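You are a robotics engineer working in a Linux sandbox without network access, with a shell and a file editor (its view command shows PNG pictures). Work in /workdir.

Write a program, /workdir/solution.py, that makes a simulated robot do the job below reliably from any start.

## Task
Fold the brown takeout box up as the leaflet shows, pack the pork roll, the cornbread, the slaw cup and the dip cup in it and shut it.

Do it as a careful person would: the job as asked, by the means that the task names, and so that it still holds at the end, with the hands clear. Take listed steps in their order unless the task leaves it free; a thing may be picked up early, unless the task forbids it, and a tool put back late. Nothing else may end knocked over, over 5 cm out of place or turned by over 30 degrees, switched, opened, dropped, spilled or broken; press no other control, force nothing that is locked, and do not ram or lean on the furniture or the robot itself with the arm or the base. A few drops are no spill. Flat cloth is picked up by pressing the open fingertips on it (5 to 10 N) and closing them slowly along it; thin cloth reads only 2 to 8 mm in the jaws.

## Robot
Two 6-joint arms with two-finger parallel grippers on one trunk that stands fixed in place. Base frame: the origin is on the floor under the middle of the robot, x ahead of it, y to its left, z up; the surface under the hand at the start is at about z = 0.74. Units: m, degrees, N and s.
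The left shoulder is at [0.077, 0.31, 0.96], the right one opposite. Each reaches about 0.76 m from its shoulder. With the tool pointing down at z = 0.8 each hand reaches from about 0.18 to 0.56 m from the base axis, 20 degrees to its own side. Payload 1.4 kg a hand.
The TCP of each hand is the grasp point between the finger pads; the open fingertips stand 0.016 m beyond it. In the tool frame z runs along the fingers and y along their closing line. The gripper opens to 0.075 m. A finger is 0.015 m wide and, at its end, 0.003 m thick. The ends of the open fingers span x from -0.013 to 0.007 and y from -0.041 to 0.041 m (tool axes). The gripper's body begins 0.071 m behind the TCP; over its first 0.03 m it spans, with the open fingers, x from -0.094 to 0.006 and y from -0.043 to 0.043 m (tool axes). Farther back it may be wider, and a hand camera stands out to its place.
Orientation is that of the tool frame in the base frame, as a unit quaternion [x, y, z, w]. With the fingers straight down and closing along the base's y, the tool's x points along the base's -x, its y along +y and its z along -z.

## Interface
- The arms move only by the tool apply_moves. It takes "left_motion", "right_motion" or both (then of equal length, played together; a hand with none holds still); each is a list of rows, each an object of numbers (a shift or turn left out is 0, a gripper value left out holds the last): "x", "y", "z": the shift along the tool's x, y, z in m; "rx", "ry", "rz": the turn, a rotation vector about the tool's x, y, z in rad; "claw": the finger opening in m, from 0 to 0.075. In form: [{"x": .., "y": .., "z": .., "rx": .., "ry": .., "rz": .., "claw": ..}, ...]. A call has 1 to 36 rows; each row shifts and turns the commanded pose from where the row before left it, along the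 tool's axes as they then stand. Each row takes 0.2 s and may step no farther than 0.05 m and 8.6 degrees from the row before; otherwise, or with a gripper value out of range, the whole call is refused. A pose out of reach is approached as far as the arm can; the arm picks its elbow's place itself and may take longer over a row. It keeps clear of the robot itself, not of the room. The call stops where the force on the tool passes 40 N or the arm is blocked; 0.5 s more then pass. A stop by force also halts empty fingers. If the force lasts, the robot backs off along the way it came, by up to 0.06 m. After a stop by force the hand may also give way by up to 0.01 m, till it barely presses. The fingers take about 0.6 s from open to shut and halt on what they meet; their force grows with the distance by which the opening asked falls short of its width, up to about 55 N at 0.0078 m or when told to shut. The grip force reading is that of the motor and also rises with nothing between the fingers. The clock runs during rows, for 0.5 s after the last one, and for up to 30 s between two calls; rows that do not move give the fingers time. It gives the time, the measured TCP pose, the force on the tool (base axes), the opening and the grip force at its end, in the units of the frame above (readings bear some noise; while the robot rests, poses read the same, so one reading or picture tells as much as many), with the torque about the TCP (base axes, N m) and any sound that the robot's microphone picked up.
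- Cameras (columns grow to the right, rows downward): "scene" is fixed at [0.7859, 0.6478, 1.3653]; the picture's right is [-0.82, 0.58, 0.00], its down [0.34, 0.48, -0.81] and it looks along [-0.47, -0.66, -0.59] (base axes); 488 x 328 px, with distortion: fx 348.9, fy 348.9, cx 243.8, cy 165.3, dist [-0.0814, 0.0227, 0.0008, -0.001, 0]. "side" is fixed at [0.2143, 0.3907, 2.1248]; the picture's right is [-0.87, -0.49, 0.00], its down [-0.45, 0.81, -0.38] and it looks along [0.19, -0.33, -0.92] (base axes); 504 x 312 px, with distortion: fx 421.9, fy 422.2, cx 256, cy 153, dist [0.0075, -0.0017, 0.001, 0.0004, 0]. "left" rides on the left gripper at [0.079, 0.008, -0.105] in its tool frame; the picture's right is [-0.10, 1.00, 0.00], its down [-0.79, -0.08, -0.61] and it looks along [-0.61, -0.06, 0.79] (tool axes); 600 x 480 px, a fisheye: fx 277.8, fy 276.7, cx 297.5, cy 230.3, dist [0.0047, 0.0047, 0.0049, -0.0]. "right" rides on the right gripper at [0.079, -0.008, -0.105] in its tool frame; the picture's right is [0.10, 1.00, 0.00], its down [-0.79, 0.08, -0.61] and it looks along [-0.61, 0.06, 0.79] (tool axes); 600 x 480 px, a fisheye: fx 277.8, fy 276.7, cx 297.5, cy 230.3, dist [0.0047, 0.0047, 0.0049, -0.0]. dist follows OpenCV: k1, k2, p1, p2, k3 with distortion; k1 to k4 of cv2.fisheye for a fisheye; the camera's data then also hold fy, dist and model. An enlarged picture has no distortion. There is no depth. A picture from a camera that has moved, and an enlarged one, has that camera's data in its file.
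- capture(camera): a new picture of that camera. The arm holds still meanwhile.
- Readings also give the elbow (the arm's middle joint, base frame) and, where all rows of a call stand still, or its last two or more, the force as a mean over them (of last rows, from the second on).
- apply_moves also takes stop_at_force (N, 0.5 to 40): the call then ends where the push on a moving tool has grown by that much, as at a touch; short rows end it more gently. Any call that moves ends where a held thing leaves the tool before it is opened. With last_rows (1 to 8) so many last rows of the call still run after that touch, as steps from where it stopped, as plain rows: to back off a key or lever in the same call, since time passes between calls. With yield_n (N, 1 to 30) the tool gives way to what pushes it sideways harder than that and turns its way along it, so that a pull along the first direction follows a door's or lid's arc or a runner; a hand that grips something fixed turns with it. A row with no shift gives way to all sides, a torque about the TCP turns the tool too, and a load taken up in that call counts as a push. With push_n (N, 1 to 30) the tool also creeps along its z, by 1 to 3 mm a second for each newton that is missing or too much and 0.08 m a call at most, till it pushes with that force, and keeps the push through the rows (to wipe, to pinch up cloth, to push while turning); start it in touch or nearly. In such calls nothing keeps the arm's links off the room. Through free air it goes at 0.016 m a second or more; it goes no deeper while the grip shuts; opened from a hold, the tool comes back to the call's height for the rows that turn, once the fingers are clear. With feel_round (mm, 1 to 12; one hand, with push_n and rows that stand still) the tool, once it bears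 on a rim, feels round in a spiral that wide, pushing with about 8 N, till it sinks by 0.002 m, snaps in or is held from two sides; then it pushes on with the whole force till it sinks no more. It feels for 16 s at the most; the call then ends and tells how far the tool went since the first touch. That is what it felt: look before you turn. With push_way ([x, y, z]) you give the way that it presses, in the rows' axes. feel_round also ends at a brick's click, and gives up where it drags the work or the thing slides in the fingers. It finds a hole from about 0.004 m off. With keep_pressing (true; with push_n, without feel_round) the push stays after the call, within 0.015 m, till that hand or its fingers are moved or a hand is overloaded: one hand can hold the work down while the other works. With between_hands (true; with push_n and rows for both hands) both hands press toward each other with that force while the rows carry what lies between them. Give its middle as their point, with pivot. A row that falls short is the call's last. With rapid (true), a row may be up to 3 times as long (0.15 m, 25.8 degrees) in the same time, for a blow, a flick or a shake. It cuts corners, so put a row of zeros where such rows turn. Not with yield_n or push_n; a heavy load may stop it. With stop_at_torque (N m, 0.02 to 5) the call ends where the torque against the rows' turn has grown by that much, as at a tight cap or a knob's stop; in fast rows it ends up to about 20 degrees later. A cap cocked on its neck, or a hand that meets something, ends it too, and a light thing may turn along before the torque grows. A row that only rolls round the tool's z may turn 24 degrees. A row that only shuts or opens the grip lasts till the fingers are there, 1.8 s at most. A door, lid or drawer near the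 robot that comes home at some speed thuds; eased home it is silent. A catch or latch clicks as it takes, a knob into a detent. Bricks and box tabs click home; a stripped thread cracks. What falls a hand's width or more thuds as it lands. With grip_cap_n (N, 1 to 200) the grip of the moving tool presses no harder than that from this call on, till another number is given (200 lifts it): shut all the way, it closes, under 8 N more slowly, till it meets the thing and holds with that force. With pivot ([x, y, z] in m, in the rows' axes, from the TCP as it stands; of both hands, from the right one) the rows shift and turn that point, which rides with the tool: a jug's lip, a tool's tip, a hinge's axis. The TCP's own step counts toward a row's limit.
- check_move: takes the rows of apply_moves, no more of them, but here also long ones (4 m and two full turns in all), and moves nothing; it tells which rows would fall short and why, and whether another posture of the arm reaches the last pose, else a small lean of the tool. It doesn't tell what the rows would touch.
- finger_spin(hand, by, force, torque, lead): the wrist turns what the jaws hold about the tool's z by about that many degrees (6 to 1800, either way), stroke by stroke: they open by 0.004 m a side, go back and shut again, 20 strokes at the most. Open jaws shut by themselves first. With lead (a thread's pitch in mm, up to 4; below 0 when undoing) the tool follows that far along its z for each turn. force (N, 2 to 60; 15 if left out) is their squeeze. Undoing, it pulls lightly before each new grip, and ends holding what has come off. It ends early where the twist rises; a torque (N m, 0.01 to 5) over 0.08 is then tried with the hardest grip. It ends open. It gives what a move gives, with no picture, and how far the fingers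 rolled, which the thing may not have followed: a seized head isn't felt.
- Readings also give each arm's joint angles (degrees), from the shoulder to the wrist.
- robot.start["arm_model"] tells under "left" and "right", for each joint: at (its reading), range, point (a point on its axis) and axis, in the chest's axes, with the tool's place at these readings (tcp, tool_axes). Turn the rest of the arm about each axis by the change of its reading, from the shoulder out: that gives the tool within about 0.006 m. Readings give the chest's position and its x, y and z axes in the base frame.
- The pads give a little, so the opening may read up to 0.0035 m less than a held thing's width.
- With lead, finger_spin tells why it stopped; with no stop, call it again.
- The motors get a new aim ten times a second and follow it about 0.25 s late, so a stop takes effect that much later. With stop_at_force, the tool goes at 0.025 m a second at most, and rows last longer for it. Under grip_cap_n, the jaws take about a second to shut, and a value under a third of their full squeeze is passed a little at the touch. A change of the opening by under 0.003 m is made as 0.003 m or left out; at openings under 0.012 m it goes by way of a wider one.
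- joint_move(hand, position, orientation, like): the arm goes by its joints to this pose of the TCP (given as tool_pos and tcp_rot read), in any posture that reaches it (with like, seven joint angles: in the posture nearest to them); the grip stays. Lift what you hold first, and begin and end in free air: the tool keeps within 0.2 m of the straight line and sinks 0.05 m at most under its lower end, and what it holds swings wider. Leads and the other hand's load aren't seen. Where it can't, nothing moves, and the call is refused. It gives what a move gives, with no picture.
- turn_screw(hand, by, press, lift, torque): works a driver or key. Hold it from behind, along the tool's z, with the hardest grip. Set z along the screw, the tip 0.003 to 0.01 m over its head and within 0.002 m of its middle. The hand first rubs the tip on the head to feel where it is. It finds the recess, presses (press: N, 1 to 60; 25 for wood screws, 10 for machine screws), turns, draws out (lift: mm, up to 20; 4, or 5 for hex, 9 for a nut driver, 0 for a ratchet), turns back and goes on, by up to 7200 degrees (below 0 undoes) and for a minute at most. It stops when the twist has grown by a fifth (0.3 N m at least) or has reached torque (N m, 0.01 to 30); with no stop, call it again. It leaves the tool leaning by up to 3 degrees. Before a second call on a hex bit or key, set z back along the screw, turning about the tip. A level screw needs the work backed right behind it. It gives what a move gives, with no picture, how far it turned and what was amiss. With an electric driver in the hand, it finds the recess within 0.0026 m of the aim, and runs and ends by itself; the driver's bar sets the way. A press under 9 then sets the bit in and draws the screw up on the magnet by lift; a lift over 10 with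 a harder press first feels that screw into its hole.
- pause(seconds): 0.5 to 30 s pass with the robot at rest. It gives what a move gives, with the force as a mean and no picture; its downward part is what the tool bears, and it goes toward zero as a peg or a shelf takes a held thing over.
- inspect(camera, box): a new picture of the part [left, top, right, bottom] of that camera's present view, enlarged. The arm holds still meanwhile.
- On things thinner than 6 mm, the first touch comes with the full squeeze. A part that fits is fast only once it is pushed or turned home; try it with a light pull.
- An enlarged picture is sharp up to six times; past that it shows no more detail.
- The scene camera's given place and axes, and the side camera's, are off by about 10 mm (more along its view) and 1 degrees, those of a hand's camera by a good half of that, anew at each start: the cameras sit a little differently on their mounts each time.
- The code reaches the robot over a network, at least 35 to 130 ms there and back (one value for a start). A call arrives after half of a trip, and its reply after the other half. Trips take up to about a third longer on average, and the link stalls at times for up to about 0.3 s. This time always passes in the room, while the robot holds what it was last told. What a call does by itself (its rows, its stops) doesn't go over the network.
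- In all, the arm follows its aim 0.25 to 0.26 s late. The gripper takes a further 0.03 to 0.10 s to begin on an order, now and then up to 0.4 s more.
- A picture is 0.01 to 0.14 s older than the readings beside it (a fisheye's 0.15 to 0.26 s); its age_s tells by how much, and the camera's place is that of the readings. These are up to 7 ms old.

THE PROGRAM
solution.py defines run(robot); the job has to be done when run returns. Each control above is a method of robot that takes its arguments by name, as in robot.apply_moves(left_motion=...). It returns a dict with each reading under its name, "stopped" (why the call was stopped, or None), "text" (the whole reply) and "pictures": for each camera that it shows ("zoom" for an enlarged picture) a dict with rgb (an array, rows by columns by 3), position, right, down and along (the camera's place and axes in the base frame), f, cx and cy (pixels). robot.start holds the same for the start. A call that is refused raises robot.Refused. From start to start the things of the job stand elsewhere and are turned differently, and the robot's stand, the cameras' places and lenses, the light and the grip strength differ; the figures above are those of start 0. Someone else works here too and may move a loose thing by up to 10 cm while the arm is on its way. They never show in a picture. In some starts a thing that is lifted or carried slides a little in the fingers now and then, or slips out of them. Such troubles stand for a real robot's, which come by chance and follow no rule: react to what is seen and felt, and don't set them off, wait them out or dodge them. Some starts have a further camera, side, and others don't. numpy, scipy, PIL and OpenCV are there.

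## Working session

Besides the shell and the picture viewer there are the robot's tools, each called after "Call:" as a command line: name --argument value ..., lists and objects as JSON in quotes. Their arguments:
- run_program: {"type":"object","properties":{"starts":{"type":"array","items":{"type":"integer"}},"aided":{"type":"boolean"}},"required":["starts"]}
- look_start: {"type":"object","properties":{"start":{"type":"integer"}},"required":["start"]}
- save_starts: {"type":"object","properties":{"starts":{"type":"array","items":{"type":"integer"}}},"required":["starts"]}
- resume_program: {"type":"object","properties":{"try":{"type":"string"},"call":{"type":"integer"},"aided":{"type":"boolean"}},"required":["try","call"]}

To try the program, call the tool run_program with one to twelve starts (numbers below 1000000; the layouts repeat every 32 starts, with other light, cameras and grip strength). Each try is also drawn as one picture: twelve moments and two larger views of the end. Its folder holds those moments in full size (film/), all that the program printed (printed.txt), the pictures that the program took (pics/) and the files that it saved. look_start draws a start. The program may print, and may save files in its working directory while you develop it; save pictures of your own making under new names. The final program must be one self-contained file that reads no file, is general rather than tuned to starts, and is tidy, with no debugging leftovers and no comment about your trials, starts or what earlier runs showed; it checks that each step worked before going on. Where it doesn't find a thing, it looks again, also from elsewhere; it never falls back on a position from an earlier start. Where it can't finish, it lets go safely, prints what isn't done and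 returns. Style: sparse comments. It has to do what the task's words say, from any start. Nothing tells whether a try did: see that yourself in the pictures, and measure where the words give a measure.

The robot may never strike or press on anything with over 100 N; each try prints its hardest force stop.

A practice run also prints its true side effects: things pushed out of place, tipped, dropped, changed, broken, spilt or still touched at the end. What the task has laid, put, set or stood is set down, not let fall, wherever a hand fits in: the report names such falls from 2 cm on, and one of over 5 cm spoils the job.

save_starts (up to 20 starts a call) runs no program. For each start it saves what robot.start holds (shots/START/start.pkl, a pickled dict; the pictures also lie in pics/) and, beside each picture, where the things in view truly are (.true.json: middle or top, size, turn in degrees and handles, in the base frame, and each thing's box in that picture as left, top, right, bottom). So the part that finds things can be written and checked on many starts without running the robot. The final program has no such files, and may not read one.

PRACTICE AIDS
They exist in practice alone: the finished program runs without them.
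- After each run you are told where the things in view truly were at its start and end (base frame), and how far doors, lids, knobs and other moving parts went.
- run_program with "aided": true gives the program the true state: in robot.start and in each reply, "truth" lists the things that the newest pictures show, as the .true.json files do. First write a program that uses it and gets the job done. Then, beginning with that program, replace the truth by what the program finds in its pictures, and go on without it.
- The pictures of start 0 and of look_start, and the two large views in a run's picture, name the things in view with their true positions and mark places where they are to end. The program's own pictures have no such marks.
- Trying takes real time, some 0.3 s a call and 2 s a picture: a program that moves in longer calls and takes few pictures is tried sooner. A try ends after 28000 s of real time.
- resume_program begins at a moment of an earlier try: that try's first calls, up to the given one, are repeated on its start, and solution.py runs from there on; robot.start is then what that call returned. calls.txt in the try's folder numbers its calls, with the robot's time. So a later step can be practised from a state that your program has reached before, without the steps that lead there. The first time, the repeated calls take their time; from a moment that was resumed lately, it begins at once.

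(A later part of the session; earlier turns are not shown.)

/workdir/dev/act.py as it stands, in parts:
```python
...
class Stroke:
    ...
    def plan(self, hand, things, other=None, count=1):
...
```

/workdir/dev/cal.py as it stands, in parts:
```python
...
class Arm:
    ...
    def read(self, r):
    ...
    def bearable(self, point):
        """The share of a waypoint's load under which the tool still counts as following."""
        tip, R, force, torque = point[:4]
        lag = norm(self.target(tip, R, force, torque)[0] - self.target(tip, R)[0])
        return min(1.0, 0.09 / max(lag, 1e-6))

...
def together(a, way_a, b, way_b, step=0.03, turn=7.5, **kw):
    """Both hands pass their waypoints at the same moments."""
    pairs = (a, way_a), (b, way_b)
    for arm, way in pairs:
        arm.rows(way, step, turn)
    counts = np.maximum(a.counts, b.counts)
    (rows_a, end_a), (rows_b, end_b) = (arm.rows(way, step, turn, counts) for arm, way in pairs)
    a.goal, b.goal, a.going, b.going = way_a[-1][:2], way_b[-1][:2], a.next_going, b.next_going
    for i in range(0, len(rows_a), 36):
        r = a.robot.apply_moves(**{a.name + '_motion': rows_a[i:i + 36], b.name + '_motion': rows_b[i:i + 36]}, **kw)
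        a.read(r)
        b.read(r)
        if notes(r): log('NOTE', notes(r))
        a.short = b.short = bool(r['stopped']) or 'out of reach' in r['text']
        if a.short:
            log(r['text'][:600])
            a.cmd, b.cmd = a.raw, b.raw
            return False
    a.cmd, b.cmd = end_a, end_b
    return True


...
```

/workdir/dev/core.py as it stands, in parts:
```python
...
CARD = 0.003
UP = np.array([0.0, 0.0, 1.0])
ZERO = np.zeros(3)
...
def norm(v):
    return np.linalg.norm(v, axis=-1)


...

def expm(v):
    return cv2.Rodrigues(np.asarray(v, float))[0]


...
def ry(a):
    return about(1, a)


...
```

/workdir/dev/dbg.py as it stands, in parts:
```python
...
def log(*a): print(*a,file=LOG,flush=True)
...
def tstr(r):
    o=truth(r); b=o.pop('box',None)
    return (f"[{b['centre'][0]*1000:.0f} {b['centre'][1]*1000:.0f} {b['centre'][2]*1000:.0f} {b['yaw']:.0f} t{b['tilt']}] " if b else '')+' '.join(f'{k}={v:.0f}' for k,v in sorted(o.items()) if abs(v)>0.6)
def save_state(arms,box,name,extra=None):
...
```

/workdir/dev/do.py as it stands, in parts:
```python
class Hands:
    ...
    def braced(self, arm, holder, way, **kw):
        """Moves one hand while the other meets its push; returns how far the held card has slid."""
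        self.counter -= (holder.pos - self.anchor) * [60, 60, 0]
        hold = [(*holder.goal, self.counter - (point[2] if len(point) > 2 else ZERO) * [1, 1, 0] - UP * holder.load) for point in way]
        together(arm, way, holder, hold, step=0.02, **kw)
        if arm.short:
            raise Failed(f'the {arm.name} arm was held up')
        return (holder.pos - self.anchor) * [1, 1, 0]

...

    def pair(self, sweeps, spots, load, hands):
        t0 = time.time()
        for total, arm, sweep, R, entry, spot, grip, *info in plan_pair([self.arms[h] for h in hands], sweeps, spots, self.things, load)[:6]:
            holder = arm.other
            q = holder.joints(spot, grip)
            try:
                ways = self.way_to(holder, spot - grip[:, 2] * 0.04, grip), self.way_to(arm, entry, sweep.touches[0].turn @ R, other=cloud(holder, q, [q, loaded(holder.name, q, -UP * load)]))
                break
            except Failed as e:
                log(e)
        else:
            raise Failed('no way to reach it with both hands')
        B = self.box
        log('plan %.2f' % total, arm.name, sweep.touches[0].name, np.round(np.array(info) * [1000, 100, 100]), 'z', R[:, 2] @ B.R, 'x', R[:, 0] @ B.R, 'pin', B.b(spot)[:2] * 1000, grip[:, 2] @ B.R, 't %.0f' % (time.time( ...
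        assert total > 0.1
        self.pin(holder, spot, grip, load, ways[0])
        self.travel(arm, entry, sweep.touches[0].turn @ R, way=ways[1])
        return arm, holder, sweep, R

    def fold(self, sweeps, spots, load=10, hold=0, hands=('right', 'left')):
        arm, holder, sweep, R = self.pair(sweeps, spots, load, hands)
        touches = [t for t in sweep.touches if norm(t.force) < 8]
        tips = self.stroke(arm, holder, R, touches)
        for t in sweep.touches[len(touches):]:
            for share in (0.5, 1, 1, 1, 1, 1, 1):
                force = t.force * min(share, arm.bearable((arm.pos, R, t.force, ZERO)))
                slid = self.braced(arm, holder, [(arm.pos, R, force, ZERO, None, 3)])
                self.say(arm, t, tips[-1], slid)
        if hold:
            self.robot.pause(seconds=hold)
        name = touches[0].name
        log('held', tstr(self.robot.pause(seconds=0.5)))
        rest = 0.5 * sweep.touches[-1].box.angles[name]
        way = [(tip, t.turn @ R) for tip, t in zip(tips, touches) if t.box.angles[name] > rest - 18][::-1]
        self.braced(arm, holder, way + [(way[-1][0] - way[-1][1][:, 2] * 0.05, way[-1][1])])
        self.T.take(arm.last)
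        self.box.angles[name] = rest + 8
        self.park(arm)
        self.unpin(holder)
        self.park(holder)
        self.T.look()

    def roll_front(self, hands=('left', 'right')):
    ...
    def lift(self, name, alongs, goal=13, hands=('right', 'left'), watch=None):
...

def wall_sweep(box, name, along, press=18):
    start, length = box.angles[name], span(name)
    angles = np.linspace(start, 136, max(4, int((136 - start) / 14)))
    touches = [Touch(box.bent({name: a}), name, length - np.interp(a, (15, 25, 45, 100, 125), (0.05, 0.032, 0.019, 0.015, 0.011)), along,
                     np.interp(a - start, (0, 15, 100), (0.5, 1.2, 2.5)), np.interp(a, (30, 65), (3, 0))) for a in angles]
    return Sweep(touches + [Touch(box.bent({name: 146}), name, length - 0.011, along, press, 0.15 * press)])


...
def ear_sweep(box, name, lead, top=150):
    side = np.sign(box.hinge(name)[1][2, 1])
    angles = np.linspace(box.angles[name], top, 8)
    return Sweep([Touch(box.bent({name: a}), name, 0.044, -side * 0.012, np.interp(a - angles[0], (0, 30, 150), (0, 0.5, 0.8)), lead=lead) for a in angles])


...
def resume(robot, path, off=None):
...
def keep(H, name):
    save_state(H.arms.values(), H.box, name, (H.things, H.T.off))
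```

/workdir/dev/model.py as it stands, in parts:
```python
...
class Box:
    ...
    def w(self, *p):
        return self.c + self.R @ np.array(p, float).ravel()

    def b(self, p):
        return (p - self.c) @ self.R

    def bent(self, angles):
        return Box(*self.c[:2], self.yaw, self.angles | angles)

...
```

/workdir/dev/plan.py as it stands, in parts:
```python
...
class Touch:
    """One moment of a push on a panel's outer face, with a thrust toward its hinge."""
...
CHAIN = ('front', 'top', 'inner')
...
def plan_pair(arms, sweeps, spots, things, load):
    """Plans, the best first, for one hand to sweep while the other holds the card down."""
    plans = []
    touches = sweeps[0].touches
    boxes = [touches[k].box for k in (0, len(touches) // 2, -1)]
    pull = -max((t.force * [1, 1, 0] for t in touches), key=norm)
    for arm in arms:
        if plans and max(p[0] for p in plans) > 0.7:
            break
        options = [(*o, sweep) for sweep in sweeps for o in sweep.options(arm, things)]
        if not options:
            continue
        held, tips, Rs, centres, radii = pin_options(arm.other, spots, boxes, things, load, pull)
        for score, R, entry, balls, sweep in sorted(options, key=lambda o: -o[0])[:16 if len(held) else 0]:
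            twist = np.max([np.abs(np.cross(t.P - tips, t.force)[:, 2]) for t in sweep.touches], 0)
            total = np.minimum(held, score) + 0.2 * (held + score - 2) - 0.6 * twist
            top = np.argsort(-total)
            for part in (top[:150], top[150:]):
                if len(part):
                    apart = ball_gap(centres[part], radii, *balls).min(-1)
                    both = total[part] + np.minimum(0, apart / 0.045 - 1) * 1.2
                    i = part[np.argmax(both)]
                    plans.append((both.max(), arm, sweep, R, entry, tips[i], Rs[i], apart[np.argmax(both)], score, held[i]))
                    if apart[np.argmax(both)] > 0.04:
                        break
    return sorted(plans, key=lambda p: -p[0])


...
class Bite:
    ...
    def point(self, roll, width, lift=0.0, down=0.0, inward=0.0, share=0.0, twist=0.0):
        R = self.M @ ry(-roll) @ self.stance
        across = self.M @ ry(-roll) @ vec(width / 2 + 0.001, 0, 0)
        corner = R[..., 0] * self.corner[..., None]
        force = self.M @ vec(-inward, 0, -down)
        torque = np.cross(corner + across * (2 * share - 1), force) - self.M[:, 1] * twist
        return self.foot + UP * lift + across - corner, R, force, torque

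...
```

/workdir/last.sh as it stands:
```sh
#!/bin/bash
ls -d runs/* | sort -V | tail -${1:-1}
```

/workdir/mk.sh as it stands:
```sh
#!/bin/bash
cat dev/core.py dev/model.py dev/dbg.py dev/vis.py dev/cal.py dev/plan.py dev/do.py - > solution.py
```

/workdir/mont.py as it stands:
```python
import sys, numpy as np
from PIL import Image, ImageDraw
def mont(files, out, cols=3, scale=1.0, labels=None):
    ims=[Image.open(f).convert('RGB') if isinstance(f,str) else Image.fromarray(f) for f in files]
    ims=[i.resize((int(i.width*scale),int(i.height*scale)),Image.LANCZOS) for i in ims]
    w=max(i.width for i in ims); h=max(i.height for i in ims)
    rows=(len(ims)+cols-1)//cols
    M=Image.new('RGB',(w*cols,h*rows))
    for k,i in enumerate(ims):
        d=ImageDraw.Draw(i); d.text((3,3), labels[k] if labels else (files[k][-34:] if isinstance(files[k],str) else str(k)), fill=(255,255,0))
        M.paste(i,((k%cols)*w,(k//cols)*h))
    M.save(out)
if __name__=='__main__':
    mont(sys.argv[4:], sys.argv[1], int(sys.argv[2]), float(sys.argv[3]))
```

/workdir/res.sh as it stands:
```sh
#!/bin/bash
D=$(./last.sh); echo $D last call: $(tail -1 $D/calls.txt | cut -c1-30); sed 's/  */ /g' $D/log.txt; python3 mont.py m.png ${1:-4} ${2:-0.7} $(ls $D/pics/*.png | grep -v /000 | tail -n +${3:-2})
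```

Call:
resume_program --try "060_start17" --call 192 --aided true

```text
start 17: the program ran to its end; ended at 409 s after 15 calls; force stops 0; side effects: takeout left side is still touched; picture: runs/061_start17/film.png
truly, at the start (base frame, m): brown takeout box middle [0.412, -0.213, 0.741], turned 175.0 degrees; pork roll middle [0.495, 0.037, 0.759], turned -2.0 degrees; brown takeout box inside top [0.412, -0.215, 0.743], turned 175.0 degrees; cornbread middle [0.349, 0.072, 0.757], turned 54.0 degrees; slaw cup middle [0.577, 0.185, 0.76], turned -172.0 degrees; dip cup middle [0.459, 0.211, 0.756], turned 15.0 degrees; brown takeout box right side middle [0.285, -0.203, 0.741], turned to 0.0 degrees (shut 90.0, open 0.0); brown takeout box right front ear middle [0.294, -0.086, 0.741], turned to -0.0 degrees (shut 90.0, open 0.0); brown takeout box front wall middle [0.422, -0.095, 0.741], turned to -0.0 degrees (shut 90.0, open 0.0); brown takeout box wall top middle [0.424, -0.066, 0.741], turned to -0.0 degrees (shut 90.0, open 0.0); brown takeout box right back ear middle [0.275, -0.32, 0.741], turned to 0.0 degrees (shut 90.0, open 0.0); brown takeout box inner wall middle [0.426, -0.036, 0.741], turned to -0.0 degrees (shut 90.0, open 0.0); brown takeout box back wall middle [0.403, -0.331, 0.741], turned to -0.0 degrees (shut 90.0, open 0.0); brown takeout box left side middle [0.54, -0.223, 0.741], turned to 0.0 degrees (shut 90.0, open 0.0); brown takeout box left front ear middle [0.549, -0.106, 0.741], turned to -0.0 degrees (shut 90.0, open 0.0); brown takeout box right lid wing middle [0.276, -0.438, 0.741], turned to 0.0 degrees (shut 90.0, open 0.0)
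truly, at the end (base frame, m): brown takeout box middle [0.392, -0.252, 0.741], turned 177.0 degrees; pork roll middle [0.495, 0.037, 0.759], turned -2.0 degrees; brown takeout box inside top [0.392, -0.254, 0.743], turned 177.0 degrees; cornbread middle [0.349, 0.072, 0.757], turned 54.0 degrees; slaw cup middle [0.577, 0.185, 0.76], turned -172.0 degrees; dip cup middle [0.459, 0.211, 0.756], turned 15.0 degrees; brown takeout box left side middle [0.491, -0.258, 0.768], turned to 93.4 degrees (shut 90.0, open 0.0); brown takeout box front wall middle [0.399, -0.134, 0.742], turned to 0.1 degrees (shut 90.0, open 0.0); brown takeout box wall top middle [0.4, -0.104, 0.742], turned to 0.3 degrees (shut 90.0, open 0.0); brown takeout box right front ear middle [0.281, -0.134, 0.769], turned to -36.5 degrees (shut 90.0, open 0.0); brown takeout box right side middle [0.292, -0.246, 0.768], turned to 94.1 degrees (shut 90.0, open 0.0); brown takeout box left back ear middle [0.485, -0.375, 0.768], turned to -1.2 degrees (shut 90.0, open 0.0); brown takeout box inner wall middle [0.402, -0.075, 0.742], turned to -0.0 degrees (shut 90.0, open 0.0); brown takeout box left front ear middle [0.499, -0.141, 0.768], turned to -1.1 degrees (shut 90.0, open 0.0); brown takeout box back wall middle [0.385, -0.37, 0.741], turned to 0.0 degrees (shut 90.0, open 0.0); brown takeout box right back ear middle [0.268, -0.357, 0.769], turned to -36.7 degrees (shut 90.0, open 0.0)
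truly, parts that move: brown takeout box right side turns from 90 (shut) to 0 (open) degrees: 0 at the start, 0 to 160.8 on the way, 94.1 at the end; brown takeout box right front ear turns from 90 (shut) to 0 (open) degrees: -0 at the start, -72.7 to -0 on the way, -36.5 at the end; brown takeout box front wall turns from 90 (shut) to 0 (open) degrees: -0 at the start, -0.1 to 0.3 on the way, 0.1 at the end; brown takeout box wall top turns from 90 (shut) to 0 (open) degrees: -0 at the start, -0 to 0.3 on the way, 0.3 at the end; brown takeout box right back ear turns from 90 (shut) to 0 (open) degrees: 0 at the start, -73 to 0 on the way, -36.7 at the end; brown takeout box inner wall turns from 90 (shut) to 0 (open) degrees: -0 at the start, -0 to -0 on the way, -0 at the end; brown takeout box back wall turns from 90 (shut) to 0 (open) degrees: -0 at the start, -0.6 to 0.1 on the way, 0 at the end; brown takeout box left side turns from 90 (shut) to 0 (open) degrees: 0 at the start, 0 to 139.5 on the way, 93.4 at the end
```

```bash
cd /workdir && ./res.sh 3 0.6 1 | cut -c1-150
```

```text
runs/061_start17 last call: 207 409.3 s capture
plan 0.45 right far [42. 95. 84.] z [-0.2 -0. -1. ] x [ 1. 0.2 -0.2] pin [ 40. -60.] [-0.3 0.4 -0.9] t 4
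 far 101 err [ 0.8 4.1 -9. ] push [ 2.1 -0.3 4.3] pin [-2.6 -1.5] [402 -250 741 176 t0] lbe=-1 lfe=-1 ls=103 rbe=-37 rfe=-37 rs=94
 far 118 err [-6.2 0. 0.1] push [ 2.3 -0.5 3. ] pin [-2.1 -1.2] [402 -250 741 176 t0] lbe=-1 lfe=-1 ls=109 rbe=-37 rfe=-37 rs=94
 far 136 err [-3.4 -1.2 4.8] push [ 2.2 -0.5 0.9] pin [-2.1 -0.7] [402 -250 741 176 t0] lbe=-1 lfe=-1 ls=128 rbe=-37 rfe=-37 rs=94
 far 136 err [-1. -0.3 1.8] push [ 2. -0.3 0.6] pin [-1.2 -0.8] [402 -250 741 176 t0] lbe=-1 lfe=-1 ls=133 rbe=-37 rfe=-37 rs=94
 far 136 err [-0.7 -0.4 1.2] push [ 2.1 -0.4 0.5] pin [-0.7 -0.4] [402 -250 741 176 t0] lbe=-1 lfe=-1 ls=134 rbe=-37 rfe=-37 rs=94
 far 146 err [ 0.6 4.6 -6.2] push [ 4.7 -0. -5.8] pin [-4.1 -1.8] [402 -250 741 176 t0] lbe=-4 lfe=-4 ls=137 rbe=-37 rfe=-37 rs=94
 far 146 err [ -5.3 8.4 -17.2] push [ 8.2 -0. -10.8] pin [-5.6 -3.1] [402 -250 741 176 t0] lbe=-8 lfe=-8 ls=139 rbe=-37 rfe=-37 rs=94
NOTE stopped in row 3 (right hand): the arm was blocked (hand on something outside); the commanded pose is now the measured one
t: 409.2
left_tool_pos: [0.3598, -0.1963, 0.7683]
left_tcp_rot: [-0.262, 0.923, -0.265, 0.092]
left_wrist_force: [0.7, -0.6, 0.3]
left_wrist_torque: [-0.09, -0.05, -0.03]
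left_gripper_width: 0.0
left_finger_force: 44.3
left_joint angles: [54.4, 55.9, 0.0, 80.4, 11.1, 89.7, 86.2]
left_elbow: [0.1989, 0.106, 1.1081]
right_tool_pos: [0.5132, -0.2645, 0.7562]
right_tcp_rot: [-0.075, 0.993, -0.003, 0.089]
right_wrist_force: [1.5, -0.2, -0.7]
right_wrist_torque: [-0.02, -0.06, -0.01]
right_gripper_width: 0.0
right_finger_force: 33.0
right_joint angles: [5.0, 53.3, 0.0, 78.1, 38.3, 90.4, -3.7]
right_
FAIL the right arm was held up
```

```bash
cd /workdir
python3 - <<'E'
s=open('/workdir/dev/do.py').read()
a=s.index("        for t in sweep.touches[len(touches):]:"); b=s.index("        if hold:")
s=s[:a]+'''        for t in sweep.touches[len(touches):]:
            self.crease(arm, holder, t, R)
'''+s[b:]
s=s.replace('''    def pair(self''','''    def crease(self, arm, holder, touch, R):
        """Bears on a folded wall till it has sunk far enough to stay upright afterwards."""
        hinge, M = self.box.bent({touch.name: 0}).hinge(touch.name)

        def polar():
            out, along, up = (arm.pos - hinge) @ M
            return np.hypot(out, up), np.degrees(np.arctan2(up, out)), along

        radius, _, along = polar()
        sunk, pull, first = 0.0, 0.0, None
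        for step in range(24):
            r, angle, now = polar()
            pull += 80 * (radius - r)
            axes = M @ ry(-140 - sunk)
            force = axes[:, 2] * norm(touch.force) * min(1, 0.35 * (step + 1))
            force = force * arm.bearable((arm.pos, R, force, ZERO)) + axes[:, 0] * np.clip(pull + 200 * (radius - r), -4, 5)
            self.braced(arm, holder, [(arm.pos + M[:, 1] * (along - now), R, force, ZERO, None, 3)])
            if step >= 2:
                first = first or polar()[1]
                sunk = max(0, polar()[1] - first)
            log('   crease r %.1f a %.1f sunk %.1f' % (polar()[0] * 1000, polar()[1], sunk), force @ axes, tstr(arm.last))
            if sunk > 15:
                break

    def pair(self''')
s=s.replace("[Touch(box.bent({name: 146}), name, length - 0.011, along, press, 0.15 * press)]","[Touch(box.bent({name: 146}), name, length - 0.012, along, press)]").replace("(0.05, 0.032, 0.019, 0.015, 0.011)","(0.05, 0.032, 0.019, 0.015, 0.012)")
open('/workdir/dev/do.py','w').write(s)
s=open('/workdir/dev/cal.py').read()
s=s.replace("return min(1.0, 0.09 / max(lag, 1e-6))","return min(1.0, 0.085 / max(lag, 1e-6))")
open('/workdir/dev/cal.py','w').write(s)
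E
./mk.sh <<'E'
def run(robot):
    H,L,R,B=resume(robot,'/workdir/runs/060_start17/s2.pkl')
    try:
        for n in ('far',):
            H.fold([wall_sweep(B,n,a,15) for a in (-0.03,0,0.03)],[B.w(x,y,CARD) for x in (-0.04,0.04) for y in (-0.17,-0.13,-0.06,0,0.13,0.2)],load=10,hold=0)
        keep(H,'s2')
        assert B.angles['far']>87
        for n in ('near back ear','far back ear','near front ear','far front ear'):
            H.fold([ear_sweep(B,n,l) for l in (12,1)],[B.w(x,y,CARD) for x in (-0.05,0.05) for y in (-.18,-.12,-.05,.05,.12,.2)],load=8,hold=2,hands=('right','left') if 'back' in n else ('left','right'))
            keep(H,'s3')
    except (Failed,AssertionError) as e:
        log('FAIL',e)
    robot.capture(camera='scene')
E
```

```text
(no output)
```

Call:
resume_program --try "060_start17" --call 192 --aided true

```text
start 17: the program ran to its end; ended at 434 s after 37 calls; force stops 0; side effects: takeout is still touched; takeout left side is still touched; picture: runs/062_start17/film.png
truly, at the start (base frame, m): brown takeout box middle [0.412, -0.213, 0.741], turned 175.0 degrees; pork roll middle [0.495, 0.037, 0.759], turned -2.0 degrees; brown takeout box inside top [0.412, -0.215, 0.743], turned 175.0 degrees; cornbread middle [0.349, 0.072, 0.757], turned 54.0 degrees; slaw cup middle [0.577, 0.185, 0.76], turned -172.0 degrees; dip cup middle [0.459, 0.211, 0.756], turned 15.0 degrees; brown takeout box right side middle [0.285, -0.203, 0.741], turned to 0.0 degrees (shut 90.0, open 0.0); brown takeout box right front ear middle [0.294, -0.086, 0.741], turned to -0.0 degrees (shut 90.0, open 0.0); brown takeout box front wall middle [0.422, -0.095, 0.741], turned to -0.0 degrees (shut 90.0, open 0.0);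 brown takeout box wall top middle [0.424, -0.066, 0.741], turned to -0.0 degrees (shut 90.0, open 0.0); brown takeout box right back ear middle [0.275, -0.32, 0.741], turned to 0.0 degrees (shut 90.0, open 0.0); brown takeout box inner wall middle [0.426, -0.036, 0.741], turned to -0.0 degrees (shut 90.0, open 0.0); brown takeout box back wall middle [0.403, -0.331, 0.741], turned to -0.0 degrees (shut 90.0, open 0.0); brown takeout box left side middle [0.54, -0.223, 0.741], turned to 0.0 degrees (shut 90.0, open 0.0); brown takeout box left front ear middle [0.549, -0.106, 0.741], turned to -0.0 degrees (shut 90.0, open 0.0); brown takeout box right lid wing middle [0.276, -0.438, 0.741], turned to 0.0 degrees (shut 90.0, open 0.0)
truly, at the end (base frame, m): brown takeout box middle [0.378, -0.253, 0.741], turned 177.0 degrees; pork roll middle [0.495, 0.037, 0.759], turned -2.0 degrees; brown takeout box inside top [0.378, -0.254, 0.743], turned 177.0 degrees; cornbread middle [0.349, 0.072, 0.757], turned 54.0 degrees; slaw cup middle [0.577, 0.185, 0.76], turned -172.0 degrees; dip cup middle [0.459, 0.211, 0.756], turned 15.0 degrees; brown takeout box left side middle [0.454, -0.257, 0.751], turned to 159.1 degrees (shut 90.0, open 0.0); brown takeout box front wall middle [0.385, -0.135, 0.742], turned to 0.2 degrees (shut 90.0, open 0.0); brown takeout box wall top middle [0.386, -0.105, 0.742], turned to 0.1 degrees (shut 90.0, open 0.0); brown takeout box left back ear middle [0.459, -0.354, 0.777], turned to -73.3 degrees (shut 90.0, open 0.0); brown takeout box left front ear middle [0.47, -0.161, 0.777], turned to -73.4 degrees (shut 90.0, open 0.0); brown takeout box right front ear middle [0.267, -0.134, 0.769], turned to -36.2 degrees (shut 90.0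, open 0.0); brown takeout box right side middle [0.278, -0.247, 0.768], turned to 93.4 degrees (shut 90.0, open 0.0); brown takeout box inner wall middle [0.388, -0.075, 0.742], turned to -0.0 degrees (shut 90.0, open 0.0); brown takeout box back wall middle [0.371, -0.371, 0.741], turned to 0.1 degrees (shut 90.0, open 0.0); brown takeout box right back ear middle [0.254, -0.357, 0.769], turned to -36.7 degrees (shut 90.0, open 0.0)
truly, parts that move: brown takeout box right side turns from 90 (shut) to 0 (open) degrees: 0 at the start, 0 to 94.2 on the way, 93.4 at the end; brown takeout box right front ear turns from 90 (shut) to 0 (open) degrees: -0 at the start, -36.6 to -0 on the way, -36.2 at the end; brown takeout box front wall turns from 90 (shut) to 0 (open) degrees: -0 at the start, -0 to 0.4 on the way, 0.2 at the end; brown takeout box wall top turns from 90 (shut) to 0 (open) degrees: -0 at the start, -0 to 0.3 on the way, 0.1 at the end; brown takeout box right back ear turns from 90 (shut) to 0 (open) degrees: 0 at the start, -36.7 to 0 on the way, -36.7 at the end; brown takeout box inner wall turns from 90 (shut) to 0 (open) degrees: -0 at the start, -0 to -0 on the way, -0 at the end; brown takeout box back wall turns from 90 (shut) to 0 (open) degrees: -0 at the start, -0 to 0.1 on the way, 0.1 at the end; brown takeout box left side turns from 90 (shut) to 0 (open) degrees: 0 at the start, 0 to 159.8 on the way, 159.1 at the end
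```

```bash
cd /workdir && ./res.sh 3 0.6 1 | cut -c1-150 | sed 's/ 74[12] / /; s/ t0//'
```

```text
runs/062_start17 last call: 229 434.2 s capture
plan 0.42 right far [42. 95. 85.] z [-0.2 -0. -1. ] x [ 1. 0.2 -0.2] pin [ 40. -60.] [-0.4 0.3 -0.9] t 4
 far 101 err [ -0.7 3.3 -10.8] push [ 2. -0.2 4.9] pin [-0.8 -0.6] [402 -250 176] lbe=-1 lfe=-1 ls=105 rbe=-37 rfe=-37 rs=94
 far 118 err [-5.8 0.3 -0.1] push [ 2.4 -0.5 3.6] pin [-0.6 -0.7] [402 -250 176] lbe=-1 lfe=-1 ls=111 rbe=-37 rfe=-37 rs=94
 far 136 err [-2.2 0. 3.5] push [ 2.2 -0.5 1.9] pin [-0.7 -0.5] [402 -250 176] lbe=-1 lfe=-1 ls=131 rbe=-37 rfe=-37 rs=94
 far 136 err [-0. -0.1 1.6] push [ 2.1 -0.5 1.6] pin [-0.6 -0.5] [402 -250 176] lbe=-1 lfe=-1 ls=135 rbe=-37 rfe=-37 rs=94
 crease r 39.0 a 126.8 sunk 0.0 [-0. 0. 5.2] [402 -250 176] lbe=-2 lfe=-2 ls=136 rbe=-37 rfe=-37 rs=94
 crease r 37.4 a 133.1 sunk 0.0 [ 0.9 0. 10.5] [402 -250 176] lbe=-10 lfe=-10 ls=140 rbe=-37 rfe=-37 rs=94
 crease r 40.9 a 148.6 sunk 0.0 [ 1.6 0. 12.6] [394 -249 176] lbe=-19 lfe=-19 ls=143 rbe=-37 rfe=-36 rs=94
 crease r 40.1 a 150.7 sunk 2.1 [ 1. 0. 12.5] [393 -249 176] lbe=-21 lfe=-21 ls=144 rbe=-37 rfe=-36 rs=94
 crease r 38.4 a 150.9 sunk 2.3 [ 1.4 -0. 12.8] [392 -249 176] lbe=-22 lfe=-22 ls=144 rbe=-37 rfe=-36 rs=94
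 crease r 34.8 a 150.0 sunk 1.4 [ 2.1 -0. 12.8] [392 -249 176] lbe=-23 lfe=-23 ls=145 rbe=-37 rfe=-36 rs=94
 crease r 37.6 a 151.3 sunk 2.6 [ 3.4 -0. 12.7] [392 -249 176] lbe=-24 lfe=-24 ls=145 rbe=-37 rfe=-36 rs=94
 crease r 38.8 a 152.2 sunk 3.6 [ 3.2 -0. 12.9] [392 -249 176] lbe=-25 lfe=-25 ls=146 rbe=-37 rfe=-36 rs=94
 crease r 39.0 a 152.7 sunk 4.0 [ 3.2 -0. 13.1] [392 -249 176] lbe=-26 lfe=-26 ls=146 rbe=-37 rfe=-36 rs=94
 crease r 40.7 a 154.0 sunk 5.3 [ 3.4 -0. 13.1] [390 -249 176] lbe=-27 lfe=-27 ls=146 rbe=-37 rfe=-36 rs=94
 crease r 40.9 a 154.4 sunk 5.7 [ 3.2 -0. 13.4] [390 -249 176] lbe=-28 lfe=-28 ls=146 rbe=-37 rfe=-36 rs=94
 crease r 41.3 a 155.0 sunk 6.3 [ 3.3 0. 13.5] [390 -250 176] lbe=-28 lfe=-28 ls=147 rbe=-37 rfe=-36 rs=94
 crease r 41.5 a 155.2 sunk 6.5 [ 3.3 0. 13.6] [390 -250 176] lbe=-28 lfe=-28 ls=147 rbe=-37 rfe=-36 rs=94
 crease r 41.8 a 155.3 sunk 6.7 [ 3.3 -0. 13.6] [389 -250 176] lbe=-28 lfe=-28 ls=147 rbe=-37 rfe=-36 rs=94
 crease r 48.5 a 158.4 sunk 9.8 [ 3.3 -0. 13.7] [383 -251 176] lbe=-29 lfe=-29 ls=147 rbe=-37 rfe=-36 rs=93
 crease r 52.3 a 160.0 sunk 11.4 [ 1.5 0. 14.4] [379 -252 176] lbe=-30 lfe=-30 ls=148 rbe=-37 rfe=-36 rs=93
 crease r 52.5 a 160.5 sunk 11.8 [-0.1 -0. 14.9] [378 -252 176] lbe=-33 lfe=-33 ls=148 rbe=-37 rfe=-36 rs=93
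 crease r 52.2 a 160.3 sunk 11.7 [-0.9 -0. 15. ] [378 -252 177] lbe=-36 lfe=-36 ls=149 rbe=-37 rfe=-36 rs=93
 crease r 50.8 a 159.2 sunk 10.5 [-1.7 0. 14.9] [378 -252 177] lbe=-39 lfe=-39 ls=150 rbe=-37 rfe=-36 rs=93
 crease r 50.6 a 160.0 sunk 11.4 [-2.1 -0. 14.6] [378 -252 177] lbe=-44 lfe=-44 ls=151 rbe=-37 rfe=-36 rs=93
 crease r 50.9 a 162.3 sunk 13.6 [-2.7 -0. 14.8] [378 -253 177] lbe=-59 lfe=-59 ls=155 rbe=-37 rfe=-36 rs=93
 crease r 50.7 a 164.7 sunk 16.0 [-3.4 -0. 15. ] [378 -253 177] lbe=-73 lfe=-74 ls=160 rbe=-37 rfe=-36 rs=93
held [378 -253 177] lbe=-74 lfe=-74 ls=160 rbe=-37 rfe=-36 rs=93
NOTE left hand out of reach, approached as far as the arm can: row 1 (row 1: the arm would meet the robot's body; short by 0.005 m and 1.0 degrees)
t: 434.2
left_tool_pos: [0.3495, -0.1968, 0.7666]
left_tcp_rot: [-0.254, 0.929, -0.219, 0.156]
left_wrist_force: [3.9, 4.3, 10.4]
left_wrist_torque: [-0.07, -0.05, 0.03]
left_gripper_width: 0.0
left_finger_force: 45.0
left_joint angles: [58.3, 55.7, 0.0, 78.6, 15.9, 99.8, 86.3]
left_elbow: [0.185, 0.0981, 1.1088]
left hand out of reach, approached as far as the arm can: row 1 (row 1: the arm would meet the robot's body; short by 0.005 m and 1.0 degrees)
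right_tool_pos: [0.4526, -0.2593, 0.7682]
right_tcp_rot: [-0.074, 0.997, -0.005, 0.032]
right_wrist_force: [-1.9, -0.7, 14.4]
right_wrist_torq
FAIL the right arm was held up
```

```bash
cd /workdir
python3 - <<'E'
s=open('/workdir/dev/do.py').read()
a=s.index("        self.counter -= "); b=s.index("        together(arm, way, holder")
s=s[:a]+'''        self.counter = capped(self.counter - (holder.pos - self.anchor) * [40, 40, 0], 1.5)
        pulls = [self.counter - (point[2] if len(point) > 2 else ZERO) * [1, 1, 0] for point in way]
        hold = [(*holder.goal, capped(pull, 0.45 * holder.load) - UP * holder.load) for pull in pulls]
'''+s[b:]
s=s.replace("        sunk, pull, first = 0.0, 0.0, None\n        for step in range(24):","        radius = 0.044\n        sunk, pull, first = 0.0, 0.0, None\n        for step in range(11):")
s=s.replace("if sunk > 15:","if sunk > 13:").replace("(0.05, 0.032, 0.019, 0.015, 0.012)","(0.05, 0.032, 0.019, 0.015, 0.01)").replace("length - 0.012, along, press)","length - 0.01, along, press)").replace("press=18","press=16")
s=s.replace("axes = M @ ry(-140 - sunk)","axes = M @ ry(-142 - sunk)")
open('/workdir/dev/do.py','w').write(s)
s=open('/workdir/dev/core.py').read()
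s=s.replace('''def expm(v):''','''def capped(v, most):
    return v * min(1.0, most / max(norm(v), 1e-9))


def expm(v):''')
open('/workdir/dev/core.py','w').write(s)
s=open('/workdir/dev/plan.py').read()
s=s.replace("pull = -max((t.force * [1, 1, 0] for t in touches), key=norm)","pull = capped(-max((t.force * [1, 1, 0] for t in touches), key=norm), 0.45 * load)")
open('/workdir/dev/plan.py','w').write(s)
s=open('/workdir/dev/cal.py').read()
s=s.replace("            log(r['text'][:600])\n","")
open('/workdir/dev/cal.py','w').write(s)
s=open('/workdir/dev/dbg.py').read()
s=s.replace('''f"[{b['centre'][0]*1000:.0f} {b['centre'][1]*1000:.0f} {b['centre'][2]*1000:.0f} {b['yaw']:.0f} t{b['tilt']}] "''','''f"[{b['centre'][0]*1000:.0f} {b['centre'][1]*1000:.0f} {b['yaw']:.0f}{' t%d'%b['tilt'] if b['tilt'] else ''}] "''').replace("if abs(v)>0.6","if abs(v)>1.6")
open('/workdir/dev/dbg.py','w').write(s)
E
./mk.sh <<'E'
def run(robot):
    H,L,R,B=resume(robot,'/workdir/runs/060_start17/s2.pkl')
    try:
        for n in ('far',):
            H.fold([wall_sweep(B,n,a) for a in (-0.03,0,0.03)],[B.w(x,y,CARD) for x in (-0.04,0.04) for y in (-0.17,-0.13,-0.06,0,0.13,0.2)],load=10,hold=0)
        keep(H,'s2')
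        assert B.angles['far']>86
        for n in ('near back ear','far back ear','near front ear','far front ear'):
            H.fold([ear_sweep(B,n,l) for l in (12,1)],[B.w(x,y,CARD) for x in (-0.05,0.05) for y in (-.18,-.12,-.05,.05,.12,.2)],load=8,hold=2,hands=('right','left') if 'back' in n else ('left','right'))
            keep(H,'s3')
    except (Failed,AssertionError) as e:
        log('FAIL',e)
    robot.capture(camera='scene')
E
```

```text
(no output)
```

Call:
resume_program --try "060_start17" --call 192 --aided true

```text
start 17: the program ran to its end; ended at 588 s after 117 calls; force stops 0; side effects: none; picture: runs/063_start17/film.png
truly, at the start (base frame, m): brown takeout box middle [0.412, -0.213, 0.741], turned 175.0 degrees; pork roll middle [0.495, 0.037, 0.759], turned -2.0 degrees; brown takeout box inside top [0.412, -0.215, 0.743], turned 175.0 degrees; cornbread middle [0.349, 0.072, 0.757], turned 54.0 degrees; slaw cup middle [0.577, 0.185, 0.76], turned -172.0 degrees; dip cup middle [0.459, 0.211, 0.756], turned 15.0 degrees; brown takeout box right side middle [0.285, -0.203, 0.741], turned to 0.0 degrees (shut 90.0, open 0.0); brown takeout box right front ear middle [0.294, -0.086, 0.741], turned to -0.0 degrees (shut 90.0, open 0.0); brown takeout box front wall middle [0.422, -0.095, 0.741], turned to -0.0 degrees (shut 90.0, open 0.0); brown takeout box wall top middle [0.424, -0.066, 0.741], turned to -0.0 degrees (shut 90.0, open 0.0); brown takeout box right back ear middle [0.275, -0.32, 0.741], turned to 0.0 degrees (shut 90.0, open 0.0); brown takeout box inner wall middle [0.426, -0.036, 0.741], turned to -0.0 degrees (shut 90.0, open 0.0); brown takeout box back wall middle [0.403, -0.331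, 0.741], turned to -0.0 degrees (shut 90.0, open 0.0); brown takeout box left side middle [0.54, -0.223, 0.741], turned to 0.0 degrees (shut 90.0, open 0.0); brown takeout box left front ear middle [0.549, -0.106, 0.741], turned to -0.0 degrees (shut 90.0, open 0.0); brown takeout box right lid wing middle [0.276, -0.438, 0.741], turned to 0.0 degrees (shut 90.0, open 0.0)
truly, at the end (base frame, m): brown takeout box middle [0.402, -0.249, 0.742], turned 176.0 degrees; pork roll middle [0.495, 0.037, 0.759], turned -2.0 degrees; brown takeout box inside top [0.402, -0.251, 0.743], turned 176.0 degrees; cornbread middle [0.349, 0.072, 0.757], turned 54.0 degrees; slaw cup middle [0.577, 0.185, 0.76], turned -172.0 degrees; dip cup middle [0.459, 0.211, 0.756], turned 15.0 degrees; brown takeout box right lid wing middle [0.268, -0.475, 0.742], turned to 0.1 degrees (shut 90.0, open 0.0); brown takeout box right back ear middle [0.323, -0.334, 0.769], turned to 85.2 degrees (shut 90.0, open 0.0); brown takeout box lid middle [0.385, -0.48, 0.741], turned to 0.1 degrees (shut 90.0, open 0.0); brown takeout box back wall middle [0.394, -0.367, 0.742], turned to -0.1 degrees (shut 90.0, open 0.0); brown takeout box right side middle [0.3, -0.242, 0.768], turned to 88.3 degrees (shut 90.0, open 0.0); brown takeout box lid flap middle [0.378, -0.588, 0.742], turned to 0.0 degrees (shut 90.0, open 0.0); brown takeout box left back ear middle [0.468, -0.345, 0.769], turned to 84.8 degrees (shut 90.0, open 0.0); brown takeout box left lid wing middle [0.503, -0.492, 0.742], turned to 0.0 degrees (shut 90.0, open 0.0); brown takeout box right front ear middle [0.336, -0.154, 0.769], turned to 85.8 degrees (shut 90.0, open 0.0); brown takeout box left side middle [0.504, -0.256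, 0.768], turned to 89.0 degrees (shut 90.0, open 0.0)
truly, parts that move: brown takeout box right side turns from 90 (shut) to 0 (open) degrees: 0 at the start, 0 to 94.2 on the way, 88.3 at the end; brown takeout box right front ear turns from 90 (shut) to 0 (open) degrees: -0 at the start, -36.6 to 149.9 on the way, 85.8 at the end; brown takeout box front wall turns from 90 (shut) to 0 (open) degrees: -0 at the start, -0 to 0.4 on the way, 0 at the end; brown takeout box wall top turns from 90 (shut) to 0 (open) degrees: -0 at the start, -0.1 to 0.3 on the way, -0.1 at the end; brown takeout box right back ear turns from 90 (shut) to 0 (open) degrees: 0 at the start, -36.7 to 149.2 on the way, 85.2 at the end; brown takeout box inner wall turns from 90 (shut) to 0 (open) degrees: -0 at the start, -0 to 0.1 on the way, 0.1 at the end; brown takeout box back wall turns from 90 (shut) to 0 (open) degrees: -0 at the start, -1.2 to -0 on the way, -0.1 at the end; brown takeout box left side turns from 90 (shut) to 0 (open) degrees: 0 at the start, 0 to 158 on the way, 89 at the end
```

```bash
cd /workdir && ./res.sh 3 0.6 1 | cut -c1-150 | sed 's/ear \(.*\) push.*pin/\1 pin/'
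```

```text
runs/063_start17 last call: 309 587.9 s capture
plan 0.38 right far [42. 95. 83.] z [-0.2 -0. -1. ] x [ 1. 0.2 -0.2] pin [ 40. -60.] [-0.1 0.6 -0.8] t 4
 far 101 err [-0.7 4. -5.5] push [ 1.8 -0.3 2.9] pin [-2.2 -1.5] [402 -250 176] ls=101 rbe=-37 rfe=-37 rs=94
 far 118 err [-5.6 0.5 1.4] push [ 2.4 -0.5 1.8] pin [-2.1 -1.2] [402 -250 176] ls=110 rbe=-37 rfe=-37 rs=94
 far 136 err [-6.5 -2.6 4.8] push [ 2.2 -0.3 -0.4] pin [-1.5 -0.9] [402 -250 176] ls=125 rbe=-37 rfe=-37 rs=94
 far 136 err [-0.1 -0.8 1.4] push [ 2.1 -0.1 -0.4] pin [-1.4 -0.6] [402 -250 176] ls=134 rbe=-37 rfe=-37 rs=94
 crease r 42.6 a 127.2 sunk 0.0 [ 0.1 -0. 5.6] [402 -250 176] lbe=-2 lfe=-2 ls=135 rbe=-37 rfe=-37 rs=94
 crease r 43.0 a 134.6 sunk 0.0 [ 0.4 0. 11.2] [402 -250 176] lbe=-11 lfe=-11 ls=140 rbe=-37 rfe=-37 rs=94
 crease r 45.0 a 139.7 sunk 0.0 [ 0.4 -0. 13. ] [402 -250 176] lbe=-21 lfe=-21 ls=145 rbe=-37 rfe=-37 rs=94
 crease r 45.1 a 142.4 sunk 2.7 [-0. -0. 13.] [402 -250 175] lbe=-28 lfe=-28 ls=147 rbe=-37 rfe=-37 rs=94
 crease r 45.0 a 142.4 sunk 2.7 [-0.2 -0. 13.5] [402 -250 175] lbe=-29 lfe=-29 ls=147 rbe=-37 rfe=-37 rs=94
 crease r 45.0 a 142.5 sunk 2.8 [-0.2 -0. 13.5] [402 -250 175] lbe=-29 lfe=-30 ls=147 rbe=-37 rfe=-37 rs=94
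 crease r 44.9 a 142.8 sunk 3.2 [-0.3 -0. 13.5] [402 -250 175] lbe=-31 lfe=-31 ls=148 rbe=-37 rfe=-37 rs=94
 crease r 44.8 a 144.0 sunk 4.3 [-0.3 0. 13.6] [402 -250 175] lbe=-36 lfe=-36 ls=149 rbe=-37 rfe=-37 rs=94
 crease r 44.6 a 145.3 sunk 5.6 [-0.4 -0. 13.8] [402 -250 175] lbe=-40 lfe=-40 ls=150 rbe=-37 rfe=-36 rs=94
 crease r 44.7 a 146.9 sunk 7.2 [-0.4 -0. 14. ] [402 -250 175] lbe=-47 lfe=-47 ls=152 rbe=-37 rfe=-36 rs=94
 crease r 44.5 a 152.5 sunk 12.8 [-0.5 -0. 14.4] [402 -250 175] lbe=-66 lfe=-66 ls=157 rbe=-37 rfe=-36 rs=94
held [402 -250 175] lbe=-68 lfe=-68 ls=158 rbe=-37 rfe=-36 rs=94
LOOK [402 -250 175] lbe=-33 ls=92 rbe=-37 rfe=-36 rs=94
plan 0.82 right near back ear [76. 95. 95.] z [ 0.1 -0.2 -1. ] x [ 0.1 -1. 0.2] pin [ 50. -180.] [-0. -0.2 -1. ] t 2
 nback ear -10 err [-2.2 1.7 -2.6] pin [0.5 0. ] [402 -250 175] lfe=-33 rbe=-8 rfe=-36 rs=94
 nback ear 17 err [-0.2 -1.1 -0.1] pin [2.1 1.2] [402 -250 175] lfe=-33 rbe=14 rfe=-36 rs=94
 nback ear 43 err [5.6 0.7 0.3] pin [1. 0.4] [402 -250 176] lfe=-33 rbe=35 rfe=-36 rs=94
 nback ear 70 err [ 1.9 -0.4 0.7] pin [0.3 0.6] [403 -250 176] lfe=-33 rbe=68 rfe=-36 rs=92
 nback ear 97 err [-5.2 0.4 0.6] pin [0.6 0.5] [403 -250 176] lbe=-33 rbe=95 rfe=-36 rs=92
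 nback ear 123 err [ 0.2 -1.3 -0.6] pin [-0.2 0.2] [403 -250 176] ls=92 rbe=124 rfe=-36 rs=92
 nback ear 150 err [ 1.4 0.7 -1. ] pin [-0.3 -0. ] [403 -250 176] lfe=-33 ls=92 rbe=149 rfe=-36 rs=89
held [403 -250 176] lfe=-33 ls=92 rbe=149 rfe=-36 rs=89
LOOK [403 -250 176] lbe=-33 ls=92 rbe=85 rfe=-36 rs=88
plan 0.72 right far back ear [60. 85. 89.] z [-0.1 -0.1 -1. ] x [-0.2 -1. 0.2] pin [ 50. -50.] [-0.2 0.3 -0.9] t 1
 far back -7 err [ 5.7 0.9 -8.4] pin [-0.6 -0.1] [403 -250 176] lbe=5 ls=92 rbe=85 rfe=-36 rs=88
 far back 19 err [ 2.9 -0.1 -1.4] pin [-1.1 -0.2] [403 -250 176] lbe=20 ls=94 rfe=-36 rs=88
 far back 45 err [-9. 2.9 2.3] pin [-0.1 0. ] [403 -250 176] lbe=31 ls=94 rfe=-36 rs=88
 far back 71 err [-17. 11.1 8. ] pin [0.5 0.4] [403 -250 176] lbe=42 ls=94 rfe=-36 rs=88
 far back 98 err [10.6 -7.5 -3.1] pin [0.8 0.1] [402 -249 176] lbe=102 ls=92 rbe=85 rfe=-36 rs=88
 far back 124 err [ 8.3 -5.1 -1.4] pin [0.9 0.3] [402 -249 176] lbe=122 ls=89 rbe=85 rfe=-36 rs=88
 far back 150 err [ 3.6 -1.1 -0.6] pin [1.2 0. ] [402 -249 176] lbe=145 lfe=-33 ls=85 rbe=85 rfe=-36 rs=88
 far back 150 err [ 1.2 -1.1 -0.3] pin [1.1 0.1] [402 -249 176] lbe=147 lfe=-33 ls=85 rbe=85 rfe=-36 rs=88
held [402 -249 176] lbe=147 lfe=-33 ls=85 rbe=85 rfe=-36 rs=88
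LOOK [402 -249 176] lbe=85 ls=85 rbe=85 rfe=-36 rs=88
plan 0.84 left near front ear [53. 91. 95.] z [ 0. 0.5 -0.9] x [-0. -0.9 -0.5] pin [-50. -50.] [ 0.1 -0.3 -0.9] t 4
 nfront ear -10 err [-2.3 2.7 -1.2] pin [ 0.6 -0.1] [402 -249 176] lbe=85 lfe=-33 ls=85 rbe=85 rfe=-10 rs=88
 nfront ear 17 err [-0.8 0.8 -0.6] pin [ 0.2 -0.1] [402 -249 176] lbe=85 lfe=-33 ls=85 rbe=85 rfe=14 rs=89
 nfront ear 43 err [ 2.4 -0.7 1.5] pin [ 0.2 -0.2] [402 -249 176] lbe=85 lfe=-33 ls=85 rbe=85 rfe=36 rs=90
 nfront ear 70 err [ 1.3 -1.3 -1.1] pin [ 0.1 -0.3] [402 -249 176] lbe=85 lfe=-33 ls=85 rbe=85 rfe=65 rs=92
 nfront ear 97 err [-1.1 -0.1 1.6] pin [-0.1 -0.3] [402 -249 176] lbe=85 lfe=-33 ls=85 rbe=85 rfe=97 rs=92
 nfront ear 123 err [-1.2 0.4 1. ] pin [-0.3 -0.3] [402 -249 176] lbe=85 lfe=-33 ls=85 rbe=85 rfe=120 rs=90
 nfront ear 150 err [1.2 0.5 0.2] pin [-0.3 -0.2] [402 -249 176] lbe=85 lfe=-33 ls=85 rbe=85 rfe=150 rs=88
held [402 -249 176] lbe=85 lfe=-33 ls=85 rbe=85 rfe=150 rs=88
LOOK [402 -249 176] lbe=85 ls=85 rbe=85 rfe=86 rs=88
plan 0.55 right far front ear [49. 69. 89.] z [-0.3 -0.1 -0.9] x [ 0.1 1. -0.2] pin [ 50. -180.] [-0.5 0.1 -0.9] t 4
 far front -7 err [ 2.1 5.3 -5.4] pin [-0.3 -0.1] [402 -249 176] lbe=85 lfe=4 ls=92 rfe=86 rs=88
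 far front 19 err [ 1. -0.6 -2.2] pin [-0.2 -0.1] [402 -249 176] lbe=85 lfe=21 ls=92 rbe=85 rfe=86 rs=88
 far front 45 err [-1. 0.7 -0.7] pin [-0.1 -0.2] [402 -249 176] lbe=85 lfe=42 ls=92 rbe=85 rfe=86 rs=88
 far front 71 err [-2.4 -0.2 2. ] pin [ 0.1 -0.3] [402 -249 176] lbe=85 lfe=71 ls=92 rbe=85 rfe=86 rs=88
 far front 98 err [-0.2 -1.7 1.3] pin [ 0.2 -0.1] [402 -249 176] lbe=85 lfe=95 ls=92 rbe=85 rfe=86 rs=88
 far front 124 err [1.1 2.3 0.7] pin [ 0.2 -0.2] [402 -249 176] lbe=85 lfe=125 ls=92 rbe=85 rfe=86 rs=88
 far front 150 err [ 1.4 -0. 1.2] pin [0.3 0.3] [402 -249 176] lbe=85 lfe=148 ls=91 rbe=85 rfe=86 rs=88
held [402 -249 176] lbe=85 lfe=147 ls=90 rbe=85 rfe=86 rs=88
LOOK [402 -249 176] lbe=85 ls=89 rbe=85 rfe=86 rs=88
```

```bash
cd /workdir
./mk.sh <<'E'
def run(robot):
    H,L,R,B=resume(robot,'/workdir/runs/063_start17/s3.pkl')
    try:
        H.lift('inner',(-0.02,0,0.02),goal=5.5,watch=CHAIN)
        keep(H,'s5')
        arm,holder,tip,Rr=H.roll_front()
        keep(H,'s6')
    except (Failed,AssertionError) as e:
        log('FAIL',e)
    robot.capture(camera='scene')
E
```

```text
(no output)
```

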